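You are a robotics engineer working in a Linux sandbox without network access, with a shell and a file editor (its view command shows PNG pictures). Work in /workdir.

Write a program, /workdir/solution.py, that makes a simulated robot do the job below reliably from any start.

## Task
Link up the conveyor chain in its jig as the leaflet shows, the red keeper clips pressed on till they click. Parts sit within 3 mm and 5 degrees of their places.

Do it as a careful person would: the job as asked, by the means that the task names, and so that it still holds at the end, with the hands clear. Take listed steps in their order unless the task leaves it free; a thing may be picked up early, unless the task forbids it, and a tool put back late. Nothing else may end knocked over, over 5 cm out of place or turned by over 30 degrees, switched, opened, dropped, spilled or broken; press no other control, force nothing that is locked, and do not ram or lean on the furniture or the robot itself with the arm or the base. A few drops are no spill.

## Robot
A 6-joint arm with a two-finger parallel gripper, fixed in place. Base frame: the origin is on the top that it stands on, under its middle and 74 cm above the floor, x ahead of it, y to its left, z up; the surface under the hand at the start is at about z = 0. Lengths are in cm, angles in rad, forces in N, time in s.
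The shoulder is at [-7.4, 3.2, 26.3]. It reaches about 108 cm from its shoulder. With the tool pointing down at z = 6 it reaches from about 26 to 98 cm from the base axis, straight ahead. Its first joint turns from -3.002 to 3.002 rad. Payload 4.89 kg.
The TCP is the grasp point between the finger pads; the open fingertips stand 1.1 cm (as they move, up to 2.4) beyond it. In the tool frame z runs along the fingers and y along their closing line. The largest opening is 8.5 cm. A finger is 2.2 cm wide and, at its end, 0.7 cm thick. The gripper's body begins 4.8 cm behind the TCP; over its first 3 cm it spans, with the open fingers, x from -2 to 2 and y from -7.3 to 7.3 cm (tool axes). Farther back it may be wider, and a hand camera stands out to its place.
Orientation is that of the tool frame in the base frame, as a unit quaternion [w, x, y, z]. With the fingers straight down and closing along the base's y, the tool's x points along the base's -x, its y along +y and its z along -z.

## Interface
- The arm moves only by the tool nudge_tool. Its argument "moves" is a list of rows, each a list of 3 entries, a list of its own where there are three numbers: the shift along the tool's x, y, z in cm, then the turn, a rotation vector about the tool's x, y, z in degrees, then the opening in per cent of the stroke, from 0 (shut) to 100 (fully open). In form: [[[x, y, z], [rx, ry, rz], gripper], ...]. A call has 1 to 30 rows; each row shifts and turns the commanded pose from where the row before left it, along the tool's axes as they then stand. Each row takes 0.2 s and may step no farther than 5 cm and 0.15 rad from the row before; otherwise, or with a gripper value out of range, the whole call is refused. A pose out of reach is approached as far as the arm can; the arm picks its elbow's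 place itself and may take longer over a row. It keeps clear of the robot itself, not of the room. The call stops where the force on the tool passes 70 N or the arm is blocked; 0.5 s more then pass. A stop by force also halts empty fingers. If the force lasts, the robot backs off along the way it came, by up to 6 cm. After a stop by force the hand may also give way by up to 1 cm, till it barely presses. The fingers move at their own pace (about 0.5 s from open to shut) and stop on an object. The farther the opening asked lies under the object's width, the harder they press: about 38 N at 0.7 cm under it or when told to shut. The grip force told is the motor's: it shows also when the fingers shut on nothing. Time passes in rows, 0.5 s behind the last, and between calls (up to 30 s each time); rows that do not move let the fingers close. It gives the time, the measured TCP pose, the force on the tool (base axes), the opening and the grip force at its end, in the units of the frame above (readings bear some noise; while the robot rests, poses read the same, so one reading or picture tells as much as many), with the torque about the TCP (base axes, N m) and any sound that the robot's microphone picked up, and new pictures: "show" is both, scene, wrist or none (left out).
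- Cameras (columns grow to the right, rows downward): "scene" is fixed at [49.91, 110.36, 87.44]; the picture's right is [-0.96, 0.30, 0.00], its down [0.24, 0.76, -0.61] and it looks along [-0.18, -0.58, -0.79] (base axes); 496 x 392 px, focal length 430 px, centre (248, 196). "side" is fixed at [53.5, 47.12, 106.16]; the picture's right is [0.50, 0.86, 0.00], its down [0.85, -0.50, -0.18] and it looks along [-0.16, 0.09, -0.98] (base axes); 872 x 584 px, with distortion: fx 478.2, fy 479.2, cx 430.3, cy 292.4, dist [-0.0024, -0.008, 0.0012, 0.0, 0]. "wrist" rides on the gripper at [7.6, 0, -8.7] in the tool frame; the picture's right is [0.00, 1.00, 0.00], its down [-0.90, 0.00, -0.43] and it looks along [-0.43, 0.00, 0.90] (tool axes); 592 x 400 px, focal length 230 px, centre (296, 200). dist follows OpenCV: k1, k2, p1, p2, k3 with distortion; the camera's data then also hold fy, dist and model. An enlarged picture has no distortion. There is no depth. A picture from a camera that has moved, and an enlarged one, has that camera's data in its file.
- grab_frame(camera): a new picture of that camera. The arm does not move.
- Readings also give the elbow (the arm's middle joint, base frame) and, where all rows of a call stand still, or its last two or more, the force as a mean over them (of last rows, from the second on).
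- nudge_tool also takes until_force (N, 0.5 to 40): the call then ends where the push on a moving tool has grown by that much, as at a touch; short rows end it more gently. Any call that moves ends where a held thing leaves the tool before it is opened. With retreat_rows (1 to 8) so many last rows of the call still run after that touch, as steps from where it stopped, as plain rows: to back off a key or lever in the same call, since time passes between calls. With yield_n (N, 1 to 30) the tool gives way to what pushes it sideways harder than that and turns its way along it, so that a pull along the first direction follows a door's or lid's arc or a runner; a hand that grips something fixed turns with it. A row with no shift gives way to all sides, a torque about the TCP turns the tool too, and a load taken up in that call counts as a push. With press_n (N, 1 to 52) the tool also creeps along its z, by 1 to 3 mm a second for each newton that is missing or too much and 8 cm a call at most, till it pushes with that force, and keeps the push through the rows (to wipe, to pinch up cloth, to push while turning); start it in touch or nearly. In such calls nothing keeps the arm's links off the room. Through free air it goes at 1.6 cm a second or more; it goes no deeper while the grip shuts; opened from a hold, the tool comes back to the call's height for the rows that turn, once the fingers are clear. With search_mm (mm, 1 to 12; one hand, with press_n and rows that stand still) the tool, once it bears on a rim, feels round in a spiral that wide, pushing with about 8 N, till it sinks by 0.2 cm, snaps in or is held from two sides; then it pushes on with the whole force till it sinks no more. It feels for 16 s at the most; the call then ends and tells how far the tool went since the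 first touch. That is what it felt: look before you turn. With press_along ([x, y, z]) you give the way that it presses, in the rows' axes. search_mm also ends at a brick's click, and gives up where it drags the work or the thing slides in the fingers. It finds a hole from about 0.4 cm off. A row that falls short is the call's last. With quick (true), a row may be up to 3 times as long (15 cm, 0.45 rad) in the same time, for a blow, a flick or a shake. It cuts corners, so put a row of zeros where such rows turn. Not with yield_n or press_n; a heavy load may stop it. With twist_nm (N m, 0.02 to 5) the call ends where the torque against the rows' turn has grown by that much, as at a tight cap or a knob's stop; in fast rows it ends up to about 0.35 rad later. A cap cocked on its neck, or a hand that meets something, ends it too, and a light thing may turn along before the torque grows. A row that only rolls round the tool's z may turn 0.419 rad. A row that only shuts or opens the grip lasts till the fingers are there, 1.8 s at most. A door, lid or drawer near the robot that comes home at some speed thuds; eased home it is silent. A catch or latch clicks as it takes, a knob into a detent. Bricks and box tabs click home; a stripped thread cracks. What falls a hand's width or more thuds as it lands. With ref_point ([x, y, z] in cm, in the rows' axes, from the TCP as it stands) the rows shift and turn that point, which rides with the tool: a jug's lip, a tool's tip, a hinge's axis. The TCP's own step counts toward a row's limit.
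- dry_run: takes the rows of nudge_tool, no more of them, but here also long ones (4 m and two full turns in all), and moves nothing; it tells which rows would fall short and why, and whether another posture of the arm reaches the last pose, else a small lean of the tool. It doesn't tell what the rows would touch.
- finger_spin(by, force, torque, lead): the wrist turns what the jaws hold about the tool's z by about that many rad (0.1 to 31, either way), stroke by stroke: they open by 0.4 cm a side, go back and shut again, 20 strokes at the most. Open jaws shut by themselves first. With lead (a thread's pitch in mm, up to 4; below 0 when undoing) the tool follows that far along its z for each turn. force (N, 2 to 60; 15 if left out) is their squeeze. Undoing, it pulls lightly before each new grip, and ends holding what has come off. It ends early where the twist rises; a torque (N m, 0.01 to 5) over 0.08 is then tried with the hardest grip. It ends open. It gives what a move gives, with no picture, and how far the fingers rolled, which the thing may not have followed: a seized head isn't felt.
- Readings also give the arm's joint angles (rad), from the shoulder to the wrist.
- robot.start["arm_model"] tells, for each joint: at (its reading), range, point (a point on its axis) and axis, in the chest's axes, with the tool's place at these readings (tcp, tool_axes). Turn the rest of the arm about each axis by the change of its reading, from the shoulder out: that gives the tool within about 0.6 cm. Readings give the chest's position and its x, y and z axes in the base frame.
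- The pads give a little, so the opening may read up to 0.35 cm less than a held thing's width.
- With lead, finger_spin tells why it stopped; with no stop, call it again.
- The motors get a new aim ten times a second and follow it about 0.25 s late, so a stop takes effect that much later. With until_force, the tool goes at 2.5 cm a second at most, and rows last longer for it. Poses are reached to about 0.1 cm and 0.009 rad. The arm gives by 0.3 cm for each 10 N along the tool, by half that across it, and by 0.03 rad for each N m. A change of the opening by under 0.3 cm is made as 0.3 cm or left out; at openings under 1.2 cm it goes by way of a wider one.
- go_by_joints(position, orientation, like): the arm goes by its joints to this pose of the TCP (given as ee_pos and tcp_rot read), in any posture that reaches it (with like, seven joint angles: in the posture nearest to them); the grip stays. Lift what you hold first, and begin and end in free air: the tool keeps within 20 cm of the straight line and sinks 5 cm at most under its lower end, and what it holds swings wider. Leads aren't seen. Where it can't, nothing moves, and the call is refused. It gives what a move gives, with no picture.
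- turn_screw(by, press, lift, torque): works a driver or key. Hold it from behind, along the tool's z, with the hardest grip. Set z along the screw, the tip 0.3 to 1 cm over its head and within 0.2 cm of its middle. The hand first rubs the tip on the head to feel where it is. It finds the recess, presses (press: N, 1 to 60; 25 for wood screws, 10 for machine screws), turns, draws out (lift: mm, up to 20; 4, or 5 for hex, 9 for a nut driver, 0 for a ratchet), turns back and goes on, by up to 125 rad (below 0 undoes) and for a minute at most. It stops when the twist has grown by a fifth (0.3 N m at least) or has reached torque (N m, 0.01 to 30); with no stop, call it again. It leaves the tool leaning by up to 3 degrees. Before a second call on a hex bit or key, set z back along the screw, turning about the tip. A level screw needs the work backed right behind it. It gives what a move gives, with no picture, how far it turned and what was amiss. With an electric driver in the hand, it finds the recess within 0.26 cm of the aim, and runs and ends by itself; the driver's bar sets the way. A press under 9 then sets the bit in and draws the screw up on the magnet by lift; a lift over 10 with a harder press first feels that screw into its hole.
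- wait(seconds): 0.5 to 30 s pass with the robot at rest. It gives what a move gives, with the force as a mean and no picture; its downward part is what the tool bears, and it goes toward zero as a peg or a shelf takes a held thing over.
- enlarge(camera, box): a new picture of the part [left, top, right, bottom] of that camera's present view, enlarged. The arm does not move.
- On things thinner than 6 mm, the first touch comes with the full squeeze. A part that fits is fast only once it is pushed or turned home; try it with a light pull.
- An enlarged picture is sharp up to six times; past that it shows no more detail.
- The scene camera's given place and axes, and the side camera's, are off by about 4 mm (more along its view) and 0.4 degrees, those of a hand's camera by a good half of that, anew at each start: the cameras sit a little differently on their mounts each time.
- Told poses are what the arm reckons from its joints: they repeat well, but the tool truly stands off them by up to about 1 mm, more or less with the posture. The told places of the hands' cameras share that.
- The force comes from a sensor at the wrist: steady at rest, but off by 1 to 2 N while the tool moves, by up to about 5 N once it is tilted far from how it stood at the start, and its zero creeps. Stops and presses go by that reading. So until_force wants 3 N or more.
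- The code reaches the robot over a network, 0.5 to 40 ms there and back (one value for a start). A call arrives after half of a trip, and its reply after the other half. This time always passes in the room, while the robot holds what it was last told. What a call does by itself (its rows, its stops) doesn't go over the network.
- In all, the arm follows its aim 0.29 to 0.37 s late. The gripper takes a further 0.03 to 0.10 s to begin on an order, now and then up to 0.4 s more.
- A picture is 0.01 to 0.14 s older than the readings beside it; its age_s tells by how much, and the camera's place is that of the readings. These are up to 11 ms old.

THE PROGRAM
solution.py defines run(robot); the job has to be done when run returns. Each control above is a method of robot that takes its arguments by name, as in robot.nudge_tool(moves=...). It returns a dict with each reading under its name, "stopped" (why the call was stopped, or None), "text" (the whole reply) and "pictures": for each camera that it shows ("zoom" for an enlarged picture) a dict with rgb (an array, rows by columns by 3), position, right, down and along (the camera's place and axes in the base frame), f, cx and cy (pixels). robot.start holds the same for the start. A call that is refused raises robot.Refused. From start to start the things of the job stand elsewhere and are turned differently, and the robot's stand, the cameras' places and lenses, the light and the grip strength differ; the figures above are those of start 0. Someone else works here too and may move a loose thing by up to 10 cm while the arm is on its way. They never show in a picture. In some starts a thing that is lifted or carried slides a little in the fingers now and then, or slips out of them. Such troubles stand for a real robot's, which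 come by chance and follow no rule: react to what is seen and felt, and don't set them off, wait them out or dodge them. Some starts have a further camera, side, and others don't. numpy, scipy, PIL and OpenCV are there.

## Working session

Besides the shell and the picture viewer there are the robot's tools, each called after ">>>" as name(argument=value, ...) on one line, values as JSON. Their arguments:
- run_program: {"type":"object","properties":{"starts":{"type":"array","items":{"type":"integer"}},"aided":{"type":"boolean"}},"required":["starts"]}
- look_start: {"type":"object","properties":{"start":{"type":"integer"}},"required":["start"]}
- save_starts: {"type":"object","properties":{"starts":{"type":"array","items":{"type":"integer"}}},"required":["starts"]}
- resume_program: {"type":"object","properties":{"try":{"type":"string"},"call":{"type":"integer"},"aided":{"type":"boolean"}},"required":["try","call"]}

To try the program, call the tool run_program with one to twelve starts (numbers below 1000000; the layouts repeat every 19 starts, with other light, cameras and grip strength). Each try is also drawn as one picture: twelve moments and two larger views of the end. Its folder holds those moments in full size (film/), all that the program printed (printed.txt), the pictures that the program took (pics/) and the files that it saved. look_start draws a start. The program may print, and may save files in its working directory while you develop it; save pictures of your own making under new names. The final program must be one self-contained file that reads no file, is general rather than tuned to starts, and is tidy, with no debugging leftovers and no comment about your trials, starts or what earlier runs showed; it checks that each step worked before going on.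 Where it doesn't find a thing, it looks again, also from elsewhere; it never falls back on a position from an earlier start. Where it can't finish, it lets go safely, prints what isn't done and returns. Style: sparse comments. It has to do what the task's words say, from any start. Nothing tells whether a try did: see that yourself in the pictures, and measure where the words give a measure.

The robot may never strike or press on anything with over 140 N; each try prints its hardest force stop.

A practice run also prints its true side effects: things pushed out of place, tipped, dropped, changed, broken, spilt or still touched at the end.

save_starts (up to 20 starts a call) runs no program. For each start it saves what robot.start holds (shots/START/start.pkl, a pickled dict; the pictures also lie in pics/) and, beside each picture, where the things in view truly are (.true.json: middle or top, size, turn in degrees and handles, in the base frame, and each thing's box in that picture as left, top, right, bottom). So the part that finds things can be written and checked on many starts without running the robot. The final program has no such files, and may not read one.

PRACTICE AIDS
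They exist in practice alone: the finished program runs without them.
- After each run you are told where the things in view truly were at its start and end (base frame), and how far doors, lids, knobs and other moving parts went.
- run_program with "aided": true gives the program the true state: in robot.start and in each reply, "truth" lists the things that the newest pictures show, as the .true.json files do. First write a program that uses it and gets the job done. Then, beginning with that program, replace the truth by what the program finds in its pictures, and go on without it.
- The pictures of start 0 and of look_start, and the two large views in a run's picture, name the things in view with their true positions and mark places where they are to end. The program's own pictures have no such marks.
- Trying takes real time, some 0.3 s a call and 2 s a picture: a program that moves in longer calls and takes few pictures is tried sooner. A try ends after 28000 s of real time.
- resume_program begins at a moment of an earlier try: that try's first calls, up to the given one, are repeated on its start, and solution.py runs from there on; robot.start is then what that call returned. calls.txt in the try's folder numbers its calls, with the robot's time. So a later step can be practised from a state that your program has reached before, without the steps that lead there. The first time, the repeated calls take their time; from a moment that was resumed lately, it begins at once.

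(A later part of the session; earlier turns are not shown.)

```bash
cd /workdir; cat src/c_pic.py src/d_find.py
```

```text
# ---------------------------------------------------------------- pictures

class Picture:
    def __init__(self, data, correction=None, blockers=()):
        self.rgb = np.asarray(data["rgb"], np.float32)
        self.told = np.eye(4)
        u, _, vt = np.linalg.svd(np.array([data["right"], data["down"], data["along"]], float).T)
        self.told[:3, :3] = u @ vt
        self.told[:3, 3] = data["position"]
        self.T = self.told if correction is None else self.told @ correction
        self.f = np.array([data["f"], data.get("fy") or data["f"]], float)
        self.centre = np.array([data["cx"], data["cy"]], float) - 0.5
        self.dist = np.array(data["dist"], float) if data.get("dist") is not None else None
        self.size = np.array(self.rgb.shape[1::-1])
        self.blockers = list(blockers)
        self.fields = {}

    @property
    def eye(self):
        return self.T[:3, 3]

    def within(self, frame):
        """The same picture, placed in another frame."""
        other = copy(self)
        other.T, other.blockers = inv(frame) @ self.T, moved(self.blockers, inv(frame))
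        return other

    def pixels(self, local):
        q = local[..., :2] / np.maximum(local[..., 2:], 1e-3)
        if self.dist is not None:
            r2 = np.minimum((q * q).sum(-1, keepdims=True), 2.0)
            q = q * (1 + self.dist[0] * r2 + self.dist[1] * r2 ** 2)
        return q * self.f + self.centre

    def project(self, points):
        return self.pixels(apply(inv(self.T), points))

    def ground(self, uv, z):
        """Where the pixels' rays meet a level plane, for a picture without distortion."""
        rays = np.c_[(uv - self.centre) / self.f, np.ones(len(uv))] @ self.T[:3, :3].T
        return self.eye + rays * (z - self.eye[2]) / np.minimum(rays[:, 2:], -0.05)

    def inside(self, uv, margin=2):
        return ((uv >= margin) & (uv <= self.size - 1 - margin)).all(-1)

    def scale(self, point):
        """Pixels to the cm at a point."""
        return self.f[0] / max(apply(inv(self.T), point)[2], 1.0)

    def behind(self, solids):
        """The same picture, with more things that hide what lies behind them."""
        other = copy(self)
        other.blockers = self.blockers + solids
        return other

    def tensor(self, sigma):
        """Colour gradient products (xx, xy, yy), in units of the grain."""
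        sigma = round(float(np.clip(sigma, 0.7, 8)), 1)
        if sigma not in self.fields:
            smooth = cv2.GaussianBlur(np.log(self.rgb + 25), (0, 0), sigma)
            gx = cv2.Sobel(smooth, cv2.CV_32F, 1, 0, scale=0.125)
            gy = cv2.Sobel(smooth, cv2.CV_32F, 0, 1, scale=0.125)
            J = np.dstack([(gx * gx).sum(2), (gx * gy).sum(2), (gy * gy).sum(2)])
            grain = np.percentile((J[..., 0] + J[..., 2])[::3, ::3], 40)
            self.fields[sigma] = J / (grain + (0.008 / sigma) ** 2)
        return self.fields[sigma]

    def edges_of(self, shape, T):
        back = inv(T)
        points, tangents = shape.view(apply(back, self.eye), moved(self.blockers, back))
        uv = self.project(apply(T, points))
        along = self.project(apply(T, points + 0.01 * tangents)) - uv
        normals = along[:, ::-1] * (1, -1) / (norm(along)[:, None] + 1e-12)
        keep = self.inside(uv) & (norm(along) > 0.003 * self.scale(T[:3, 3]))
        return points[keep], uv[keep], normals[keep]


def sample(image, uv):
    flat = np.asarray(uv, np.float32).reshape(-1, 2)
    flat = np.vstack([flat, np.zeros((-len(flat) % 512 or 512, 2), np.float32)])
    out = cv2.remap(image, flat.reshape(-1, 512, 2), None, cv2.INTER_LINEAR,
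                    borderMode=cv2.BORDER_CONSTANT)
    n = np.size(uv) // 2
    return out.reshape((-1,) + image.shape[2:])[:n].reshape(np.shape(uv)[:-1] + image.shape[2:])


def crossings(picture, uv, normals, reach, sigma):
    """Edges that cross the normals: their offsets and how clear they are (0 to 1)."""
    steps = np.arange(-np.ceil(reach) - 1, np.ceil(reach) + 1.5, 0.5)
    J = sample(picture.tensor(sigma), uv[:, None] + steps[:, None] * normals[:, None])
    nx, ny = normals[:, :1], normals[:, 1:]
    power = J[..., 0] * nx * nx + 2 * J[..., 1] * nx * ny + J[..., 2] * ny * ny
    clear = np.clip(power / (J[..., 0] + J[..., 2] + 1e-6), 0, 1) ** 4 * power / (power + 6)
    g = ndimage.gaussian_filter1d(np.sqrt(np.maximum(power, 0)), 1.0, axis=1)
    a, b, c = g[:, :-2], g[:, 1:-1], g[:, 2:]
    peak = (b > a) & (b >= c)
    offset = steps[1:-1] + 0.25 * np.where(peak, (a - c) / np.minimum(a - 2 * b + c, -1e-9), 0)
    return offset, clear[:, 1:-1] * peak


def match(offset, clear, width):
    """For each normal the likeliest offset of its edge, and a weight."""
    w = clear * np.exp(-0.5 * (offset / width) ** 2)
    total = w.sum(1)
    return (w * offset).sum(1) / (total + 1e-9), total / (total + 0.2)


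def stepped(T, step):
    """T shifted by step[:3] and turned about its origin by step[3:], in base axes."""
    out = turned(step[3:]) @ T
    out[:3, 3] = T[:3, 3] + step[:3]
    return out


def support(picture, shape, T):
    """The share of the shape's visible edges that the picture shows, and their length."""
    _, uv, normals = picture.edges_of(shape, T)
    if len(uv) < 8:
        return 0.0, 0.0
    width = max(0.8, 0.025 * picture.scale(T[:3, 3]))
    offset, clear = crossings(picture, uv, normals, 2.5 * width, fine_sigma(picture, T))
    share = (clear * np.exp(-0.5 * (offset / width) ** 2)).max(1).mean()
    return float(share), len(uv) * shape.step


def fine_sigma(picture, T):
    return np.clip(0.025 * picture.scale(T[:3, 3]), 0.8, 1.5)


def refine(pictures, shape, T, freedom, slack=0.2, camera_freedom=(0,) * 6):
    """Fits the pose to the edges. freedom: how far each of its six values may stray.

    With camera_freedom, the camera's place on its mount is fitted too, in the pictures themselves.
    """
    freedom = np.r_[freedom, camera_freedom].astype(float)
    free = np.flatnonzero(freedom)
    strayed = np.zeros(12)
    for reach in np.r_[np.geomspace(slack, 0.02, 9), 0.02, 0.02]:
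        H = np.diag(1 / freedom[free] ** 2)
        g = -H @ strayed[free]
        for picture in pictures:
            points, uv, normals = picture.edges_of(shape, T)
            if len(uv) < 8:
                continue
            width = max(0.7, reach * picture.scale(apply(T, points.mean(0))))
            offset, weight = match(
                *crossings(picture, uv, normals, 2.5 * width, fine_sigma(picture, T)), width)
            nudged = [inv(picture.T @ turned(d[9:], d[6:9])) @ stepped(T, d[:6])
                      for d in 1e-3 * np.eye(12)[free]]
            A = np.stack([((picture.pixels(apply(N, points)) - uv) * normals).sum(1) for N in nudged], 1) * 1e3
            weight = weight / (3 * width) ** 2
            H += A.T @ (A * weight[:, None])
            g += A.T @ (weight * offset)
        step = np.zeros(12)
        step[free] = np.linalg.solve(H, g)
        strayed += step
        T = stepped(T, step[:6])
        for picture in pictures:
            picture.T = picture.T @ turned(step[9:], step[6:9])
    return T


def direction_field(picture, sigma):
    J = picture.tensor(max(0.8, 0.6 * sigma))
    total = J[..., 0] + J[..., 2] + 8
    field = np.dstack([(J[..., 0] - J[..., 2]) / total, 2 * J[..., 1] / total])
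    return cv2.GaussianBlur(field, (0, 0), max(0.5, 0.5 * sigma))


def scan(picture, shape, poses, shifts, spacing):
    """Edge agreement for each pose (rows) under each level shift (columns)."""
    field = direction_field(picture, 0.5 * spacing * picture.scale(poses[0][:3, 3]))
    scores = np.zeros((len(poses), len(shifts)))
    local_shifts = (np.c_[shifts, np.zeros(len(shifts))] @ picture.T[:3, :3]).astype(np.float32)
    for i, T in enumerate(poses):
        points, _, normals = picture.edges_of(shape, T)
        if len(points) < 8:
            continue
        some = slice(None, None, max(1, len(points) // 110))
        local = apply(inv(picture.T) @ T, points[some]).astype(np.float32)
        nx, ny = normals[some].T
        got = sample(field, picture.pixels(local + local_shifts[:, None]))
        scores[i] = (got[..., 0] @ (nx * nx - ny * ny) + got[..., 1] @ (2 * nx * ny)) / len(nx)
    return scores


def disc(radius, spacing):
    line = np.arange(-round(radius / spacing), round(radius / spacing) + 1) * spacing
    grid = np.stack(np.meshgrid(line, line), -1).reshape(-1, 2)
    return grid[norm(grid) <= radius + spacing / 2]


def locate(picture, shape, T, radius, swing, freedom, spacing=0.16, tries=3):
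    """The best fit within a radius and a yaw swing of T, and its support."""
    yaws = np.linspace(-swing, swing, 2 * int(np.ceil(swing * 3 / spacing / 1.3)) + 1)
    pivot = pose(*apply(T, shape.middle))
    poses = [pivot @ pose(yaw=a) @ inv(pivot) @ T for a in yaws]
    shifts = disc(radius, spacing)
    scores = scan(picture, shape, poses, shifts, spacing)
    best = (T, 0.0)
    for _ in range(tries):
        i, j = np.unravel_index(scores.argmax(), scores.shape)
        if scores[i, j] <= 0:
            break
        fit = refine([picture], shape, pose(*shifts[j]) @ poses[i], freedom, 0.6 * spacing)
        best = max(best, (fit, support(picture, shape, fit)[0]), key=lambda b: b[1])
        near = np.outer(abs(yaws - yaws[i]) < spacing, norm(shifts - shifts[j]) < 1.5 * spacing)
        scores[near] = 0
    return best


# ---------------------------------------------------------------- finding things

def chroma(rgb):
    """Log ratios red/green and blue/green, and log brightness."""
    log = np.log(np.asarray(rgb, np.float32) + 6)
    return np.stack([log[..., 0] - log[..., 1], log[..., 2] - log[..., 1], log.mean(-1)], -1)


def plan_view(picture, frame, xs, ys, z):
    """The picture laid on a level plane, and where it covers that plane."""
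    grid = np.stack(np.meshgrid(xs, ys, [z]), -1)[:, :, 0]
    uv = picture.project(apply(frame, grid))
    return sample(picture.rgb, uv), picture.inside(uv)


def guess_jig(pictures):
    """Rough poses of the jig, best first: a grey bar on the brown top, beside the blue rack."""
    cell = 0.7
    xs, ys = np.arange(-70, 125, cell), np.arange(-125, 125, cell)
    maps = np.zeros((len(ys), len(xs), 3), np.float32)
    for picture in pictures:
        rgb, seen = plan_view(picture, np.eye(4), xs, ys, 1.0)
        red, blue, _ = np.moveaxis(chroma(rgb), -1, 0)
        warm = red - blue
        maps += np.dstack([abs(warm) < 0.25, (warm < -0.5) & (blue > 0.15), warm > 0.3]) * seen[..., None]
    u = np.stack(np.meshgrid(*[np.arange(-45, 46) * cell] * 2), -1)
    found = []
    for yaw in np.radians(np.arange(0, 360, 5)):
        x, y = np.moveaxis(u @ pose(yaw=yaw)[:2, :2], -1, 0)
        jig = (abs(x) < 20) & (abs(y - 1.8) < 4.6)
        rack = (abs(x) < 15) & (abs(y - 13.75) < 3.2)
        around = (abs(x) < 24) & (y > -7) & (y < 10) & ~((abs(x) < 21) & (abs(y - 1.8) < 5.4))
        grey, blue, brown = (np.maximum(cv2.filter2D(maps[..., i], -1, m / m.sum()), 0)
                             for i, m in enumerate((jig, rack, around)))
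        score = grey * brown * np.sqrt(blue)
        row, column = np.unravel_index(score.argmax(), score.shape)
        found.append((score[row, column], pose(xs[column], ys[row], 0, yaw)))
    found.sort(key=lambda f: -f[0])
    guesses = []
    for score, T in found:
        if score > 0.04 and all(norm(T[:2, 3] - G[:2, 3]) > 8 or abs(wrap(yaw_of(T) - yaw_of(G))) > 0.5
                                for G in guesses):
            guesses.append(T)
    return guesses[:3]


def best_fit(pictures, shape, T, radius, swing, spacing):
    """The level pose near T from the picture that shows most of the shape."""
    fits = [locate(p, shape, T, radius, swing, [2, 2, 0, 0, 0, 0.1], spacing)[0] for p in pictures]
    return max(zip(pictures, fits), key=lambda f: evidence(f[0], shape, f[1]))[1]


def evidence(picture, shape, T):
    share, length = support(picture, shape, T)
    return (share - 0.3) * length


def colours(rgb):
    """Which cells have which colour, judged against the brown of the top."""
    logs = chroma(rgb)
    red, blue, light = np.moveaxis(logs, -1, 0)
    top = (red - blue > 0.2) & (red > 0.02) & (red < 0.4) & (blue > -0.6) & (light > 3.8)
    logs = logs - (np.median(logs[top], 0) if top.mean() > 0.02 else (0.15, -0.24, 4.5))
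    red, blue, shade = np.moveaxis(logs, -1, 0)
    grey = (red - blue < -0.22) & (red - blue > -0.62) & (light > 2)
    return {"red": (red > 0.22) & (blue > -0.2), "yellow": (blue < -0.27) & (red < 0.2),
            "grey": grey, "steel": grey & (shade > -0.3), "black": grey & (shade < 0.05),
            "brown": (abs(red) < 0.1) & (abs(blue) < 0.12)}


def wrong_colour(picture, part):
    """Whether the part's top is in plain view, and not of its colour."""
    points = apply(part.T, [(x, *part.kind.face) for x in (-0.7, 0, 0.7)])
    uv = picture.project(points)
    if not picture.inside(uv).all() or hidden(points, picture.eye, picture.blockers, -0.3).any():
        return False
    if "colours" not in picture.fields:
        picture.fields["colours"] = colours(cv2.GaussianBlur(picture.rgb, (0, 0), 1))
    column, row = uv.round().astype(int).T
    return not picture.fields["colours"][part.kind.colour][row, column].any()


def patches(picture, frame, covers, reach):
    """Patches of a part's colour on the top, as (colour, points). covers: what is known to be there."""
    cell = 0.25
    x, y, _ = apply(inv(frame), picture.eye)
    xs, ys = np.arange(x - reach, x + reach, cell), np.arange(y - reach, y + reach, cell)
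    rgb, seen = plan_view(picture, frame, xs, ys, 0.8)
    masks = colours(cv2.GaussianBlur(rgb, (0, 0), 0.6))
    found = []
    for colour in "red", "yellow", "grey":
        rows, columns = np.nonzero(masks[colour] & seen)
        points = apply(frame, np.c_[xs[columns], ys[rows], np.full(len(rows), 0.8)])
        mask = np.zeros(seen.shape, np.uint8)
        mask[rows, columns] = ~hidden(points, picture.eye, picture.blockers + covers[colour], -0.2)
        mask = cv2.morphologyEx(mask, cv2.MORPH_CLOSE, np.ones((2, 2)))
        labels, count = ndimage.label(cv2.morphologyEx(mask, cv2.MORPH_OPEN, np.ones((3, 3))))
        for label in np.flatnonzero(np.bincount(labels.ravel())[1:] * cell ** 2 > 3.5) + 1:
            patch = labels == label
            around = cv2.dilate(patch.astype(np.uint8), np.ones((11, 11))).astype(bool) & ~patch
            if patch.sum() * cell ** 2 < 110 and (colour != "grey" or masks["brown"][around].mean() > 0.2):
                rows, columns = np.nonzero(patch)
                found.append((colour, apply(frame, np.c_[xs[columns], ys[rows], np.full(len(rows), 0.8)])))
    return found


def identify(picture, kinds, plane, radius):
    """The part that fits best on a plane around its origin, or None, and the evidence for it."""
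    best, most = None, 4.5
    scale = picture.scale(plane[:3, 3])
    on_plane = picture.within(plane)
    for kind in kinds:
        T, share = locate(on_plane, kind.shape, pose(*-kind.shape.middle[:2]), radius,
                          np.pi / 2 if kind.symmetric else np.pi, [1, 1, 0, 0, 0, 0.3],
                          np.clip(1.5 / scale, 0.2, 0.35), tries=2)
        # From straight above, a pin looks like a hole.
        weight = evidence(on_plane, kind.shape, T) * (0.75 if kind in PLATES and plane[2, 3] < 0.6 else 1)
        part = Part(kind, plane @ T, scale * share_in_view(on_plane, kind.shape, T) ** 3)
        if share > 0.42 and weight > most and not wrong_colour(picture, part):
            best, most = part, weight
    return best, most


def share_in_view(picture, shape, T):
    points = apply(T, shape.points[::5])
    return (picture.inside(picture.project(points)) & ~hidden(points, picture.eye, picture.blockers)).mean()


def locate_held(picture, shape, G):
    """The part's pose between the pads and its support, from a picture placed in the hand's frame."""
    tips = np.array([0, 0, G[2, 3] + 1])
    poses = [raised(pose(*tips) @ turned([0, a, 0]) @ pose(*-tips) @ G, dz)
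             for a in np.arange(-0.36, 0.37, 0.06) for dz in np.arange(-1.2, 0.5, 0.2)]
    shifts = np.c_[np.arange(-1.2, 1.25, 0.1), np.zeros(25)]
    scores = scan(picture, shape, poses, shifts, 0.16)
    best = refine([picture], shape, G, [0.5, 0.1, 0.2, 0.01, 0.05, 0.04], 0.2)
    most = support(picture, shape, best)[0] + 0.03
    for i in np.argsort(-scores.max(1))[:3]:
        slid = refine([picture], shape, pose(*shifts[scores[i].argmax()]) @ poses[i],
                      [0.5, 0.1, 0.5, 0.01, 0.1, 0.04], 0.12)
        share = support(picture, shape, slid)[0]
        if share > most:
            best, most = slid, share
    return best, support(picture, shape, best)[0]
```

```bash
cd /workdir; cat src/e_arm.py src/f_bench.py
```

```text
# ---------------------------------------------------------------- the arm
# The hand's frame is the tool's turned upright: z from the fingertips toward the wrist,
# y along the closing line, the camera on its -x side.

FLIP = np.diag([-1.0, 1.0, -1.0, 1.0])
STROKE = 8.55


def tip_depth(width):
    """How far the fingertips stand beyond the TCP."""
    return np.interp(width, [0, 1.3, 2.3, 3.43, 4.73, 6.0, 6.8, 7.72, 8.52],
                     [2.39, 2.44, 2.43, 2.34, 2.17, 1.91, 1.7, 1.39, 1.11])


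def hand_hulls(width):
    """The corners of the hand's convex pieces."""
    y, z = width / 2, -tip_depth(width)
    hulls = []
    for side in -1, 1:
        for profile, half in (
                ([(y, z), (y + 0.66, z), (y, z + 3.8), (y + 0.66, z + 3.8)], 1.1),
                ([(y + 0.6, z + 0.6), (y + 1.35, z + 0.6), (y + 0.6, z + 3.8), (y + 1.4, z + 3.8)], 0.8),
                ([(y, z + 3.8), (y + 1.4, z + 3.3), (y + 3.1, z + 4), (y + 3.2, z + 5),
                  (7, 7.5), (6.8, 10), (0.7, 8)], 1.9)):
            hulls.append([(x, side * a, b) for a, b in profile for x in (-half, half)])
    for xs, half, zs in (((-2, 2), 3.8, (4.8, 8)), ((-3.8, 3.8), 3.8, (7, 19)),
                         ((3.8, 5.5), 1.8, (8.5, 14.5)), ((-10, -6.2), 1.5, (7.8, 12))):
        hulls.append([(x, side * half, b) for x in xs for side in (-1, 1) for b in zs])
    return [np.array(h, float) for h in hulls]


def hand_solids(width):
    """What may stand in the hand camera's view."""
    return [hull_solid(corners) for corners in hand_hulls(width)[:-1]]


@lru_cache(200)
def hand_points(width, spacing):
    """Points on the hand: this far apart on the fingers, three times as far on its body."""
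    points = []
    for corners in hand_hulls(width):
        step = spacing * (1 if corners[:, 2].min() < 1 else 3)
        lines = np.vstack([np.linspace(a, b, int(norm(b - a) / step) + 2)
                           for i, a in enumerate(corners) for b in corners[:i]])
        points += [corners, lines[np.unique(np.round(lines / step), axis=0, return_index=True)[1]]]
    return np.vstack(points)


def gaps(points, solids):
    """A lower bound on each point's distance from the solids."""
    out = np.full(points.shape[:-1], np.inf)
    for faces in solids:
        out = np.minimum(out, (points @ faces[:, :3].T + faces[:, 3]).max(-1))
    return out


def line(A, B, step=3.5):
    """Poses after A up to B, close enough together for one row each."""
    twist, shift = rotvec_of(B @ inv(A)), B[:3, 3] - A[:3, 3]
    n = max(1, int(np.ceil(max(norm(shift) / step, norm(twist) / 0.13))))
    return [stepped(A, np.r_[shift, twist] * i / n) for i in range(1, n + 1)]


def leaning(x, y, z, yaw, pitch=0.0):
    return pose(x, y, z, yaw) @ turned([0, pitch, 0])


class Stuck(Exception):
    """Something went wrong that another attempt may mend."""


class Arm:
    def __init__(self, robot):
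        self.robot = robot
        self.now = robot.start
        self.axis = np.array(robot.start["arm_model"]["point"][0]) + robot.start["chest position"]
        self.aim = self.hand
        self.opening = self.width
        self.heard = ""
        self.correction = np.eye(4)
        self.mount = inv(self.hand) @ Picture(robot.start["pictures"]["wrist"]).told
        self.lens = Picture(robot.start["pictures"]["wrist"])

    @property
    def hand(self):
        w, x, y, z = self.now["tcp_rot"]
        return turned(Rotation.from_quat([x, y, z, w]).as_rotvec(), self.now["ee_pos"]) @ FLIP

    @property
    def width(self):
        return self.now["width"]

    def bearing(self, point):
        return np.arctan2(point[1] - self.axis[1], point[0] - self.axis[0])

    def posture(self, H):
        """For hand poses: the margin of reach, the last joint's angle, and points in the wrist."""
        up = H[..., :3, 2]
        wrist = H[..., :3, 3] + 24.2 * up
        d = wrist - self.axis
        first = np.arctan2(d[..., 1], d[..., 0]) - np.arcsin(13.35 / np.maximum(norm(d[..., :2]), 13.4))
        left = np.stack([-np.sin(first), np.cos(first), 0 * first], -1)
        ahead = np.cross(left, up)
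        ahead /= norm(ahead)[..., None]
        bend = wrist - 10 * ahead
        span = norm(bend - 13.35 * left - self.axis)
        x = H[..., :3, 0]
        roll = -np.arctan2((x * np.cross(up, ahead)).sum(-1), (x * ahead).sum(-1))
        margin = np.minimum(np.minimum(span - 17, 80.6 - span), norm(d[..., :2]) - 22)
        bodies = np.stack([wrist - 4 * up, wrist, bend, bend - 7 * left, bend - 12 * left], -2)
        return margin, roll, bodies

    def swing(self, stations):
        """Poses through the stations, going round the base and never past the last joint's stop."""
        values = []
        for H in stations:
            d = H[:3, 3] - self.axis
            angles = Rotation.from_matrix(H[:3, :3]).as_euler("ZYX")
            bearing = self.bearing(H[:3, 3])
            near = bearing - 0.3 - self.posture(H)[1]
            values.append(np.r_[norm(d[:2]), bearing, H[2, 3], near + wrap(angles[0] - near), angles[1:]])
        poses = []
        for a, b in zip(values, values[1:]):
            d = abs(b - a)
            length = norm(d[:3] * (1, max(a[0], b[0]), 1))
            n = int(np.ceil(max(length / 3.5, d[3:].sum() / 0.135, 1)))
            for r, bearing, z, *angles in np.linspace(a, b, n + 1)[np.r_[1:n + 1, n]]:
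                place = self.axis[0] + r * np.cos(bearing), self.axis[1] + r * np.sin(bearing), z
                poses.append(turned(Rotation.from_euler("ZYX", angles).as_rotvec(), place))
        return poses

    def rows(self, poses):
        rows, before = [], self.aim @ FLIP
        for H in poses:
            step = inv(before) @ H @ FLIP
            rows.append([step[:3, 3].tolist(), np.degrees(rotvec_of(step)).tolist(),
                         float(np.clip(100 * self.opening / STROKE, 0, 100))])
            before = H @ FLIP
        return rows

    def follow(self, poses, touching=False, **options):
        """Runs one row for each pose. Returns why it stopped early, or None."""
        for i in range(0, len(poses), 30):
            part = poses[i:i + 30]
            begin = self.aim
            self.now = self.robot.nudge_tool(moves=self.rows(part), **options)
            stopped = self.now["stopped"]
            self.heard += str(self.now.get("heard", ""))
            dbg_call(self, part, options)  #DBG
            if stopped and "row's line" in stopped:
                path = np.array([begin] + list(part))
                fine = np.linspace(path[:-1], path[1:], 30).reshape(-1, 4, 4)
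                self.aim = turned(rotvec_of(min(path, key=lambda H: norm(H[:3, 3] - self.hand[:3, 3]))),
                                  min(fine[:, :3, 3], key=lambda p: norm(p - self.hand[:3, 3])))
            elif stopped or "press_n" in options:
                self.aim = self.hand
            else:
                self.aim = part[-1].copy()
                if not touching:
                    self.settle()
            if stopped:
                return stopped
        return None

    def settle(self):
        """In free air the measured pose tells where the commanded one lies."""
        error = self.hand[:3, 3] - self.aim[:3, 3]
        twist = rotvec_of(self.hand @ inv(self.aim))
        self.aim = stepped(self.aim, np.r_[(1.0 if norm(error) > 0.1 else 0.7) * error,
                                           (1.0 if norm(twist) > 0.02 else 0.3) * twist])

    def move(self, H, step=3.5):
        stopped = self.follow(line(self.aim, H, step) + [H])
        if stopped:
            raise Stuck(stopped)

    def line_up(self, H, tolerance=0.035):
        """Comes down to a pose in free air in short steps, each of which mends the last one's error."""
        for dz in 0.3, 0.15, 0, 0.15, 0:
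            self.move(raised(H, dz), 0.8)
            if dz < 0.2 and norm(self.hand[:2, 3] - H[:2, 3]) < tolerance:
                break

    def feel(self, H, force, step=0.15):
        """Moves toward H till the push grows by the force. Returns whether it did."""
        stopped = self.follow(line(self.aim, H, step), touching=True, until_force=force)
        if stopped and "as much as was asked" not in stopped:
            raise Stuck(stopped)
        return bool(stopped)

    def set_opening(self, width):
        self.opening = min(width, STROKE)
        return self.follow([self.aim] * 3, touching=True)

    def look(self, points=None, zoom=1.0):
        """A picture from the hand camera; with points, enlarged to just hold them."""
        size = self.lens.size
        corner, span = np.zeros(2), size.astype(float)
        if points is not None:
            uv = self.lens.pixels(apply(inv(self.hand @ self.mount @ self.correction), points))
            low, high = np.clip(uv.min(0), 0, size), np.clip(uv.max(0), 0, size)
            span = size * np.clip(((high - low) / size).max() / zoom, 1 / 6, 1)
            corner = np.clip((low + high - span) / 2, 0, size - span)
        reply = self.robot.enlarge(camera="wrist", box=np.r_[corner, corner + span].tolist())
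        return Picture(reply["pictures"]["zoom"], self.correction, moved(hand_solids(self.width), self.hand))


# ---------------------------------------------------------------- what stands where

class Bench:
    def __init__(self, jig, leaflet):
        self.jig, self.leaflet = jig, leaflet
        self.loose, self.fitted = [], []

    def seat(self, step):
        return self.jig @ pose(step.pitches * PITCH, 0, step.seat)

    def fixtures(self):
        return moved([LEAFLET_SOLID], self.leaflet) + moved([WALL], self.jig) + STAND_SOLIDS

    def clutter(self, near, without=None):
        """The solids of the top, the jig, the rack and the parts around a point."""
        solids = moved([np.array([[0, 0, 1.0, 0]])] + JIG.solids + RACK.solids, self.jig)
        for part in self.loose + self.fitted:
            if norm(part.centre - near) < 16 and not (without and norm(part.centre - without.centre) < 0.3):
                solids += part.solids
        return solids

    def assembly(self, near):
        """The jig with the parts fitted around a point, as one shape in the jig's frame."""
        shape = Shape()
        shape.add(JIG, np.eye(4))
        for part in self.fitted:
            if norm(part.centre[:2] - near[:2]) < 12:
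                shape.add(part.kind.shape, inv(self.jig) @ part.T)
        return shape

    def parts_in(self, picture, reach):
        """The loose parts that a picture shows."""
        covers = {"red": [], "yellow": [], "grey": moved(JIG.solids + [prism(RACK_OUTLINE, 0, 1.2)], self.jig)}
        found = []
        for colour, points in patches(picture, self.jig, covers, reach):
            kinds = [kind for kind in KINDS if kind.colour in (("steel", "black") if colour == "grey" else (colour,))]
            while len(points) > 55:
                place = np.r_[points.mean(0)[:2], self.jig[2, 3]]
                radius = max(1.5, norm(points[:, :2] - place[:2]).max() - 2.5)
                part, _ = identify(picture, kinds, pose(*place), radius)
                covered = part and hidden(points, picture.eye, part.solids, -0.6)
                if not part or covered.sum() < 40:
                    break
                found.append(part)
                points = points[~covered]
        for x in RACK_SLOTS:
            slot = self.jig @ pose(x, 13, 1.2)
            if picture.inside(picture.project(slot[:3, 3]), 10) and norm(slot[:2, 3] - picture.eye[:2]) < reach:
                found += self.plate_on_rails(picture, slot)
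        return found

    def plate_on_rails(self, picture, slot):
        """A plate lies level on its two rails, or tipped over one of them if its middle is beyond it."""
        part, weight = identify(picture, PLATES, slot, 2.5)
        off = apply(inv(slot), part.centre)[0] if part else 0.0
        if part and abs(off) < 0.7:
            return [part]
        fits = [(part, weight * (abs(off) < RAIL_EDGE + 0.1))]
        for side in [np.sign(off)] if part else [-1, 1]:
            edge = slot @ turned([0, side * np.radians(13.5), 0], (side * RAIL_EDGE, 0, 0))
            part, weight = identify(picture, PLATES, edge, 2.0)
            if part and side * apply(inv(edge), part.centre)[0] > -0.25:
                fits.append((part, weight))
        return [part for part, _ in [max(fits, key=lambda fit: fit[1] * bool(fit[0]))] if part]

    def missing(self, kind):
        return (sum(step.kind is kind for step in STEPS)
                > sum(part.kind is kind for part in self.loose + self.fitted))

    def update(self, picture, reach):
        """Takes in what a picture shows. Returns the parts seen in it."""
        picture = picture.behind(self.fixtures() + [s for part in self.fitted for s in part.solids])
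        found = self.parts_in(picture, reach)
        self.loose = [part for part in self.loose if not wrong_colour(picture, part)]
        for part in found:
            if not any(old.detail > 1.2 * part.detail and norm(old.centre[:2] - part.centre[:2]) < 1.5
                       for old in self.loose):
                self.forget(part)
                self.loose.append(part)
        return found

    def forget(self, part):
        self.loose = [old for old in self.loose if norm(old.centre[:2] - part.centre[:2]) > 2.2]

    def seated(self, picture, step):
        """Whether the picture shows the step's part in its seat."""
        shape, seat = step.kind.shape, self.seat(step)
        others = [s for part in self.fitted if norm(part.T[:3, 3] - seat[:3, 3]) > 0.1 for s in part.solids]
        picture = picture.behind(others + moved(JIG.solids, self.jig) * (step.seat >= JIG_TOP))
        T = refine([picture], shape, seat, [0.3, 0.3, 0.3, 0.05, 0.05, 0.05], 0.2)
        off = inv(seat) @ T
        dbg("  seated?", step.kind.name, off[:3, 3], np.degrees(rotvec_of(off)), support(picture, shape, T))  #DBG
        return support(picture, shape, T)[0] > 0.45 and norm(off[:3, 3]) < 0.28 and norm(rotvec_of(off)) < 0.07
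```

```bash
cd /workdir; cat src/g_job.py src/z_debug.py
```

```text
# ---------------------------------------------------------------- the job

TRAVEL_HEIGHT = 6.5
LEANS = np.radians([0, -12, 12, -20, 20, -28, 28, -35, 35, -42, 42])
MOST_LEAN = 0.8
Grasp = namedtuple("Grasp", "part grip G opening cost direct")


def way_out(H):
    """The steepest way up that runs between the pads."""
    way = UP - H[2, 1] * H[:3, 1]
    return way / norm(way)


def backed(H, distance):
    return pose(*distance * way_out(H)) @ H


class Fitter:
    def __init__(self, robot):
        self.robot = robot
        self.arm = Arm(robot)
        self.bench = None
        self.held = None
        self.held_width = 0.0
        self.last_place = None

    # ---- getting about

    def outline(self, width=None):
        """Points on the hand and on what it holds, in the hand's frame."""
        points = hand_points(round(width or self.arm.opening, 1), 1.2)
        if self.held:
            points = np.vstack([points, apply(self.held.T, self.held.kind.shape.corners[::4])])
        return points

    def allowed(self, poses, points, room=1.0):
        """Which of the hand's poses are in reach and clear of the leaflet, the wall and the stand."""
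        poses = np.array(poses)
        margin, roll, bodies = self.arm.posture(poses)
        good = (margin > 0) & (abs(roll) < 2.95)
        fixtures = self.bench.fixtures()
        good &= gaps(bodies, fixtures).min(1) > 6.5 + room
        for i in np.flatnonzero(good):
            good[i] = gaps(apply(poses[i], points), fixtures).min() > room
        return good

    def route(self, A, B):
        points = self.outline()
        floor = min([TRAVEL_HEIGHT] + [apply(H, points)[:, 2].min() for H in (A, B)]) - 0.7
        detours = [[]] + [[raised(A, dz), raised(B, dz)] for dz in (3, 10)]
        for y, z in (-3, 16), (-15, 16), (-15, 35):
            hub = apply(self.bench.jig, (0, y, z))
            turns = [self.upright_at(hub, H) for H in (A, B)]
            detours += [turns[:1], turns[1:], turns, [raised(A, 10)] + turns + [raised(B, 10)]]
        for room in 2.0, 0.7, 0.0:
            for detour in detours:
                poses = self.arm.swing([A] + detour + [B])
                if (self.allowed(poses, points, room).all()
                        and min(apply(H, points)[:, 2].min() for H in poses) > floor):
                    return poses
        return None

    def upright_at(self, place, like):
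        """An upright pose at the place with the last joint as it stands in another pose."""
        H = pose(*place)
        return pose(*place, self.arm.posture(H)[1] - np.clip(self.arm.posture(like)[1], -2.8, 2.8))

    def travel(self, H):
        poses = self.route(self.arm.aim, H)
        if poses is None:
            raise Stuck("no clear way")
        stopped = self.arm.follow(poses)
        if stopped:
            raise Stuck(stopped)

    def camera_over(self, place, height, yaw, pitch=0.0):
        """The hand's pose that puts the camera this high over a place, with the place in plain view."""
        H = leaning(0, 0, 0, yaw, pitch)
        ray = H[:3, :3] @ (0.2, 0, -1)
        H[:3, 3] = place + ray * height / ray[2] - (H @ self.arm.mount)[:3, 3]
        return H

    def go_to_any(self, poses):
        """Travels to the first of the poses that can be reached. Returns whether there was one."""
        for H in poses:
            if self.allowed([H], self.outline(), 2.0)[0] and self.route(self.arm.aim, H):
                self.travel(H)
                return True
        return False

    def view_from(self, place, height, yaws, pitches=(0,)):
        return self.go_to_any(self.camera_over(place, height, yaw, pitch) for pitch in pitches for yaw in yaws)

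    # ---- learning the bench

    def find_jig(self):
        pictures = [Picture(p) for p in self.robot.start["pictures"].values()]
        jig = guess_jig(pictures)[0]
        jig = best_fit(pictures, JIG, jig, 2.5, 0.08, 0.5)
        self.bench = Bench(jig, best_fit(pictures, LEAFLET, jig @ pose(2, 22), 12, 0.2, 0.7))

    def calibrate(self):
        bench, arm = self.bench, self.arm
        pictures = []
        for turn, x, pitch in (-2.6, 0, 0), (-1.7, -6, 0.35), (-0.9, 6, -0.3), (0.2, 0, 0.3), (1.3, 6, 0), (2.2, -6, -0.3):
            yaws = arm.bearing(bench.jig[:3, 3]) + turn + np.array([0, 0.3, -0.3])
            if self.view_from(apply(bench.jig, (x, 1.5, JIG_TOP)), 22, yaws, (pitch, pitch / 2, 0)):
                pictures.append(arm.look(apply(bench.jig, JIG.corners)))
                dbg_picture(self, pictures[-1], "cal")  #DBG
        jig = best_fit(pictures, JIG, bench.jig, 2.5, 0.06, 0.3)
        bench.jig = refine(pictures, JIG, jig, [1, 1, 0.1, 0, 0, 0.05], 0.35, [0.25] * 3 + [0.005] * 3)
        arm.correction = inv(pictures[0].told) @ pictures[0].T
        self.last_place = bench.jig[:3, 3]
        dbg("calibrated", bench.jig[:3, 3], np.degrees(yaw_of(bench.jig)), arm.correction[:3, 3], np.degrees(rotvec_of(arm.correction)), [round(support(p, JIG, bench.jig)[0], 2) for p in pictures])  #DBG

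    def explore(self, near, spread, height):
        """Takes in and yields pictures that between them cover the top, first of all near a place."""
        arm, bench = self.arm, self.bench
        fixtures, fingers = bench.fixtures(), hand_solids(arm.width)
        cells = apply(bench.jig, [(x, y, 0) for x in range(-48, 52, 3) for y in range(-42, 34, 3)])
        reach = norm(cells[:, :2] - arm.axis[:2])
        cells = cells[(reach > 12) & (reach < 104) & (gaps(cells, fixtures) > 0)]
        views = np.array([self.camera_over(place, height, yaw) for place in [near, *cells[::11]]
                          for yaw in np.radians(np.arange(0, 360, 60))])
        views = views[self.allowed(views, self.outline(), 2.0)]

        def covered(H):
            camera = H @ arm.mount
            eye = camera[:3, 3]
            return (arm.lens.inside(arm.lens.pixels(apply(inv(camera), cells)), 1000 / height)
                    & (norm(cells[:, :2] - eye[:2]) < 0.95 * height) & ~hidden(cells, eye, fixtures)
                    & ~hidden(cells, eye, moved(fingers, H), -30 / height))

        covers = np.array([covered(H) for H in views])
        worth = np.exp(-norm(cells - near) / spread)
        while (useful := covers @ np.sign(worth) > 1).any():
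            way = norm(views[:, :3, 3] - arm.aim[:3, 3])
            i = np.argmax(useful * (covers @ worth) / (200 + way))
            if self.go_to_any([views[i]]):
                worth[covers[i]] = 0
                picture = arm.look()
                dbg_picture(self, picture, "survey")  #DBG
                bench.update(picture, 1.1 * height)
                yield picture
            covers[i] = False

    def survey(self):
        for _ in islice(self.explore(apply(self.bench.jig, (3, -4, 0)), 30, 38), 10):
            if not any(map(self.bench.missing, KINDS)):
                break
        dbg("survey", len(self.bench.loose), [(p.kind.name, p.centre[:2].round(1).tolist()) for p in self.bench.loose])  #DBG

    def close_views(self, place):
        """Pictures of a place from up to three sides."""
        pictures = []
        around = place + np.c_[box(-7, 7, -7, 7), np.zeros(4)]
        for turn in 0, 2.1, -2.1:
            yaws = self.arm.bearing(place) + turn + np.array([0, 0.35, -0.35, 0.7, -0.7])
            if self.view_from(place, 21, yaws, (0.15, 0, -0.2)):
                pictures.append(self.arm.look(around))
                dbg_picture(self, pictures[-1], "close", place=place)  #DBG
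        return pictures

    def hunt(self, kind):
        """Looks for one more part of the kind, first where one was last seen."""
        bench = self.bench
        for part in bench.loose:
            part.detail = 0.0
        for picture in self.explore(self.last_place, 10, 26):
            if not bench.missing(kind):
                return

    # ---- picking up

    def seats(self, step, G):
        """The part's poses in its seat that the hand can bring it to, with the part at G in the hand."""
        seat = self.bench.seat(step)
        seats = [seat, seat @ pose(yaw=np.pi)] if step.kind.symmetric else [seat]
        points = hand_points(6.0, 1.2)
        seats = [T for T in seats if self.allowed([T @ inv(G), raised(T, 6) @ inv(G)], points).all()]
        return sorted(seats, key=lambda T: abs(self.arm.posture(T @ inv(G))[1]))

    def hand_poses(self, part, grip):
        """The fingertips' poses in the part's frame for a grip, each with its cost."""
        for yaw in grip.yaw, grip.yaw + np.pi:
            if tilt_of(part.T) < 0.5:
                for lean in LEANS:
                    yield leaning(grip.x, grip.y, grip.height + 1.1 * abs(np.sin(lean)), yaw, lean), 3 * abs(lean)
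            if part.foot > 0.2 and part.kind not in PLATES or tilt_of(part.T) > 0.3:
                for lean in np.radians(np.arange(-180, 180, 15)):
                    middle = leaning(grip.x, grip.y, part.kind.shape.middle[2], yaw, lean)
                    for depth in 0.9, 0.5, 0.2, 0, -0.5:
                        if tilt_of(part.T @ middle) < MOST_LEAN and -depth < middle[2, 3] - 0.15:
                            yield middle @ pose(z=-depth), 2 + 3 * abs(lean) - depth

    def best_grasp(self, part, step):
        """The cheapest grasp with room for the fingers, or None. G is the part's pose in the hand."""
        options, roll = [], self.arm.posture(self.arm.aim)[1]
        for grip in part.kind.grips:
            for tips, cost in self.hand_poses(part, grip):
                G = inv(tips @ pose(z=tip_depth(grip.width)))
                turn = abs(self.arm.posture(part.T @ inv(G))[1] - roll)
                direct = grip.cost < 1 and not cost and bool(self.seats(step, G))
                options.append(Grasp(part, grip, G, 0, grip.cost + cost + 0.05 * turn + 2 * (not direct), direct))
        clutter = self.bench.clutter(part.centre, part)
        best = None
        for option in sorted(options, key=lambda o: o.cost):
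            if best and best.cost < option.cost:
                break
            H, width = part.T @ inv(option.G), option.grip.width
            if (not self.allowed([H, self.above(option)], hand_points(round(width + 1, 1), 1.2), 0.5).all()
                    or gaps(apply(H, hand_points(round(width + 0.2, 1), 0.35)), part.solids).min() < -0.02):
                continue
            for spare, cost in [(0.7, 0)] if part.kind in PLATES else [(1.6, 0), (1.0, 0.2), (0.6, 0.6)]:
                opening = min(width + spare, STROKE)
                points = apply(H, hand_points(round(opening, 1), 0.35))
                points = points[points[:, 2] < part.centre[2] + 6]
                gap = min(gaps(points, part.solids).min() + 0.1,
                          *(gaps(points + d * way_out(H), clutter).min() for d in (0.25, 1.75)))
                cost += option.cost + 20 * max(0.28 - gap, 0)
                if gap > 0.05 and not (best and best.cost <= cost):
                    best = option._replace(opening=opening, cost=cost)
        return best

    def choose(self, step):
        grasps = [self.best_grasp(part, step) for part in self.bench.loose if part.kind is step.kind]
        seat = self.bench.seat(step)[:3, 3]
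        return min(filter(None, grasps), key=lambda g: g.cost + 0.01 * norm(g.part.centre - seat), default=None)

    def above(self, grasp):
        H = grasp.part.T @ inv(grasp.G)
        return backed(H, max(TRAVEL_HEIGHT - grasp.part.foot, 4.0) / way_out(H)[2])

    def approach(self, step):
        """Brings the open hand over a part for the step, seen afresh from there. Returns the grasp."""
        arm, bench = self.arm, self.bench
        for _ in range(6):
            if bench.missing(step.kind):
                self.hunt(step.kind)
            grasp = self.choose(step)
            if not grasp:
                raise Stuck(f"no {step.kind.name} found that can be picked up")
            self.last_place = grasp.part.centre
            arm.opening = grasp.opening
            self.travel(self.above(grasp))
            picture = arm.look()
            dbg_picture(self, picture, "pick")  #DBG
            bench.forget(grasp.part)
            for part in bench.update(picture, 16):
                if part.kind is step.kind and norm(part.centre - grasp.part.centre) < 1.5:
                    grasp = self.best_grasp(part, step)
                    if grasp and norm(rotvec_of(self.above(grasp) @ inv(arm.aim))) < 0.3:
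                        return grasp
                    break
            else: dbg("NOT WHERE IT WAS", step.kind.name, grasp.part.centre)  #DBG
        raise Stuck(f"no steady look at a {step.kind.name}")

    def pick(self, grasp):
        arm, part = self.arm, grasp.part
        dbg("pick", part.kind.name, part.centre, np.degrees(yaw_of(part.T)), np.array(grasp.grip), "cost", grasp.cost, "open", grasp.opening, "direct", grasp.direct, "lean", np.degrees(tilt_of(grasp.G)))  #DBG
        H = part.T @ inv(grasp.G)
        arm.opening = grasp.opening
        arm.move(self.above(grasp))
        if not arm.feel(backed(H, 0.6), 5, 0.3):
            arm.settle()
            # A thin plate is only caught with the fingertips resting on what it lies on.
            arm.feel(backed(H, -0.25 if part.kind in PLATES else 0), 3.5, 0.1)
        if arm.hand[2, 3] > H[2, 3] + 0.25:
            raise Stuck("the fingers met something on the way down")
        arm.set_opening(max(grasp.grip.width - 1.0, 0))
        dbg("  gripped", arm.width, arm.now["grasp_force"], "off", (inv(H) @ arm.hand)[:3, 3], arm.now["wrist_force"])  #DBG
        if not -0.4 < arm.width - grasp.grip.width < 0.25:
            arm.set_opening(grasp.opening)
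            raise Stuck("the grip missed")
        self.bench.forget(part)
        self.held, self.held_width = Part(part.kind, grasp.G), arm.width
        arm.move(self.above(grasp), 1.5)
        self.check_hold()

    def check_hold(self):
        if self.arm.width < self.held_width - 0.4:
            raise Stuck(f"the {self.held.kind.name} left the fingers")

    def rise(self):
        lowest = apply(self.arm.aim, self.outline())[:, 2].min()
        self.arm.move(raised(self.arm.aim, max(TRAVEL_HEIGHT - lowest, 0.5)), 1.5)

    def let_go(self, spare=0.9):
        self.arm.set_opening(self.held_width + spare)
        self.held = None
        self.rise()

    def look_at_held(self, also=()):
        """Measures how the part lies in the hand. Returns the picture, which holds these points too."""
        arm, kind = self.arm, self.held.kind
        self.check_hold()
        corners = apply(arm.hand @ self.held.T, kind.shape.corners)
        picture = arm.look(np.vstack([corners - 1, corners + 1, *also]))
        dbg_picture(self, picture, "sight")  #DBG
        G, share = locate_held(picture.within(arm.hand), kind.shape, self.held.T)
        dbg("  SLID" if norm(G[:3, 3] - self.held.T[:3, 3]) > 0.25 or norm(rotvec_of(G @ inv(self.held.T))) > 0.03 else "  in hand", G[:3, 3] - self.held.T[:3, 3], np.degrees(rotvec_of(G @ inv(self.held.T))), "share", share)  #DBG
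        self.held = Part(kind, G)
        return picture.behind(moved(self.held.solids, arm.hand))

    def park(self):
        """Sets the held part down on a free spot where an upright hand can take it well."""
        arm, bench = self.arm, self.bench
        spots = [apply(bench.jig, (x, y, 0)) for x in range(-30, 31, 3) for y in range(-30, -9, 3)]
        spots = [spot for spot in spots if 42 < norm(spot[:2] - arm.axis[:2]) < 78]

        def cost(spot):
            room = min([14] + [norm(part.centre[:2] - spot[:2]) for part in bench.loose])
            return 0.1 * norm(spot - arm.aim[:3, 3]) - room + 0.1 * norm(spot - bench.jig[:3, 3])

        now = arm.aim @ self.held.T
        for spot in sorted(spots, key=cost)[:20]:
            for turn in 0, 0.8, -0.8, 1.6, -1.6, 2.4, -2.4, np.pi:
                yaw = yaw_of(now) + arm.bearing(spot) - arm.bearing(now[:3, 3]) + turn
                T = pose(*spot, yaw) @ pose(*-self.held.kind.shape.middle[:2])
                H = T @ inv(self.held.T)
                over = raised(H, TRAVEL_HEIGHT)
                if (self.allowed([H, over], self.outline()).all() and self.route(arm.aim, over)
                        and gaps(apply(H, hand_points(8.5, 1.2)), bench.clutter(spot)[1:]).min() > 0.5):
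                    self.travel(over)
                    self.look_at_held()
                    H = T @ inv(self.held.T)
                    arm.move(raised(H, 3))
                    arm.feel(raised(H, -0.5), 4, 0.25)
                    dbg("  parked", T[:3, 3], "dz", arm.hand[2, 3] - H[2, 3])  #DBG
                    bench.loose.append(Part(self.held.kind, T))
                    return self.let_go(1.4)
        raise Stuck("no free spot")

    # ---- fitting

    def sight(self, seat):
        """Measures the held part and the work around its seat in one picture. Returns the hand's pose at the seat."""
        bench = self.bench
        around = apply(seat, np.c_[box(-7, 7, -3.5, 4.5), np.full(4, JIG_TOP - seat[2, 3])])
        picture = self.look_at_held([around]).within(bench.jig)
        assembly = bench.assembly(seat[:3, 3])
        error = refine([picture], assembly, np.eye(4), [0.1, 0.1, 0, 0, 0, 0], 0.1)
        dbg("  jig error", error[:3, 3], "share", support(picture, assembly, error)[0])  #DBG
        return bench.jig @ error @ inv(bench.jig) @ seat @ inv(self.held.T)

    def insert(self, H, rise):
        """Lowers the hand to H, feeling round where the part bears too early. Returns whether it got there."""
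        arm = self.arm
        arm.line_up(raised(H, rise + 0.3))
        dbg("  lined up", (inv(H) @ arm.hand)[:3, 3])  #DBG
        for _ in range(2):
            arm.feel(raised(arm.aim, H[2, 3] - arm.aim[2, 3] - 0.35), 5)
            dbg("  down", (inv(H) @ arm.hand)[:3, 3], arm.now["wrist_force"])  #DBG
            if arm.hand[2, 3] - H[2, 3] > 0.25:
                arm.follow([arm.aim] * 3, press_n=8, search_mm=3)
                dbg("  search", (inv(H) @ arm.hand)[:3, 3], arm.now["wrist_force"])  #DBG
            self.check_hold()
            if arm.hand[2, 3] - H[2, 3] < 0.25:
                return True
        return False

    def fit(self, step):
        arm, bench = self.arm, self.bench
        seats = self.seats(step, self.held.T)
        if not seats:
            raise Stuck("the seat is out of reach in this grip")
        seat, rise = seats[0], step.entry - step.seat
        self.travel(raised(seat, TRAVEL_HEIGHT - step.seat) @ inv(self.held.T))
        arm.heard = ""
        for _ in range(4):
            arm.move(raised(seat, rise + 1.2) @ inv(self.held.T), 1.0)
            if self.insert(self.sight(seat), rise):
                break
            dbg("  RETRY")  #DBG
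            arm.move(raised(arm.aim, 0.5), 0.5)
        else:
            raise Stuck(f"the {step.kind.name} won't go in")
        if step.kind is CLIP and "snap" not in arm.heard:
            arm.feel(raised(arm.aim, -1.5), 28, 0.1)
        self.let_go()
        if not self.shows_seated(step):
            raise Stuck(f"the {step.kind.name} is not in its seat")
        bench.fitted.append(Part(step.kind, bench.seat(step)))

    def shows_seated(self, step):
        seat = self.bench.seat(step)
        corners = apply(seat, step.kind.shape.corners)
        picture = self.arm.look(corners, 0.7)
        dbg_picture(self, picture, "check", pitches=step.pitches)  #DBG
        if self.bench.seated(picture, step):
            return True
        for turn in 0, np.pi:
            yaws = yaw_of(seat) + turn + np.array([1.2, 1.9, 0.6, 2.5])
            if self.view_from(corners.mean(0), 19, yaws):
                picture = self.arm.look(corners, 0.7)
                dbg_picture(self, picture, "check", pitches=step.pitches)  #DBG
                if self.bench.seated(picture, step):
                    return True
        return False

    def recover(self):
        """Gets the hand up and empty, and looks what lies around it."""
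        arm = self.arm
        if self.held and arm.width < self.held_width - 0.4:
            self.held = None
        self.rise()
        if self.held:
            self.park()
        else:
            self.last_place = arm.aim[:3, 3] * (1, 1, 0)

    def carry_out(self, step):
        troubled = False
        for _ in range(8):
            try:
                if troubled:
                    self.recover()
                troubled = False
                grasp = self.approach(step)
                self.pick(grasp)
                if grasp.direct:
                    return self.fit(step)
                self.park()
            except Stuck as trouble:
                print(f"{step.kind.name}: {trouble}"[:90])
                dbg("TROUBLE", step.kind.name, trouble, "hand", self.arm.hand[:3, 3], "jig", apply(inv(self.bench.jig), self.arm.hand[:3, 3]))  #DBG
                if "can be picked" in str(trouble): raise  #DBG
                troubled = True
        raise Stuck("too many attempts")

    def work(self):
        self.find_jig()
        self.arm.set_opening(0)
        self.calibrate()
        self.survey()
        for step in STEPS:
            dbg("=====", step.kind.name, step.pitches)  #DBG
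            self.carry_out(step)
            if step.kind is CLIP: dbg("  heard", self.arm.heard or "NOTHING")  #DBG
        self.arm.move(raised(self.arm.aim, 8))
        print("ALL DONE")


def run(robot):
    Fitter(robot).work()


import pickle as _pickle, time as _time
np.set_printoptions(precision=3, suppress=True, linewidth=200)
_n = [0, 0]
_t0 = _time.time()
_log = open("log.txt", "w")


def dbg(*a):
    print(f"[{_n[1]:3d}|{_time.time() - _t0:4.0f}]", *[round(float(x), 3) if isinstance(x, (float, np.floating)) else x for x in a], flush=True, file=_log)


def dbg_call(arm, part, options):
    _n[1] += 1
    now = arm.now
    sound = {k: v for k, v in now.items() if "sound" in k or "heard" in k}
    if now["stopped"] or any(sound.values()) or options:
        dbg("   call", len(part), options, "t", now["time"], "hand", arm.hand[:3, 3], "F", np.array(now["wrist_force"]), "w", now["width"], (now["stopped"] or "")[:(200 if "70 N" in (now["stopped"] or "") else 60)], sound)


def dbg_picture(job, picture, name, **more):
    _n[0] += 1
    b = job.bench
    data = dict(rgb=picture.rgb.astype(np.uint8), told=picture.told, T=picture.T, f=picture.f, centre=picture.centre,
                blockers=picture.blockers, hand=job.arm.hand, width=job.arm.width, jig=b.jig, leaflet=b.leaflet,
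                loose=[(KINDS.index(p.kind), p.T) for p in b.loose], fitted=[(KINDS.index(p.kind), p.T) for p in b.fitted],
                held=job.held and (KINDS.index(job.held.kind), job.held.T), **more)
    _pickle.dump(data, open(f"p{_n[0]:03d}_{name}.pkl", "wb"))
    dbg("   picture", _n[0], name)
```

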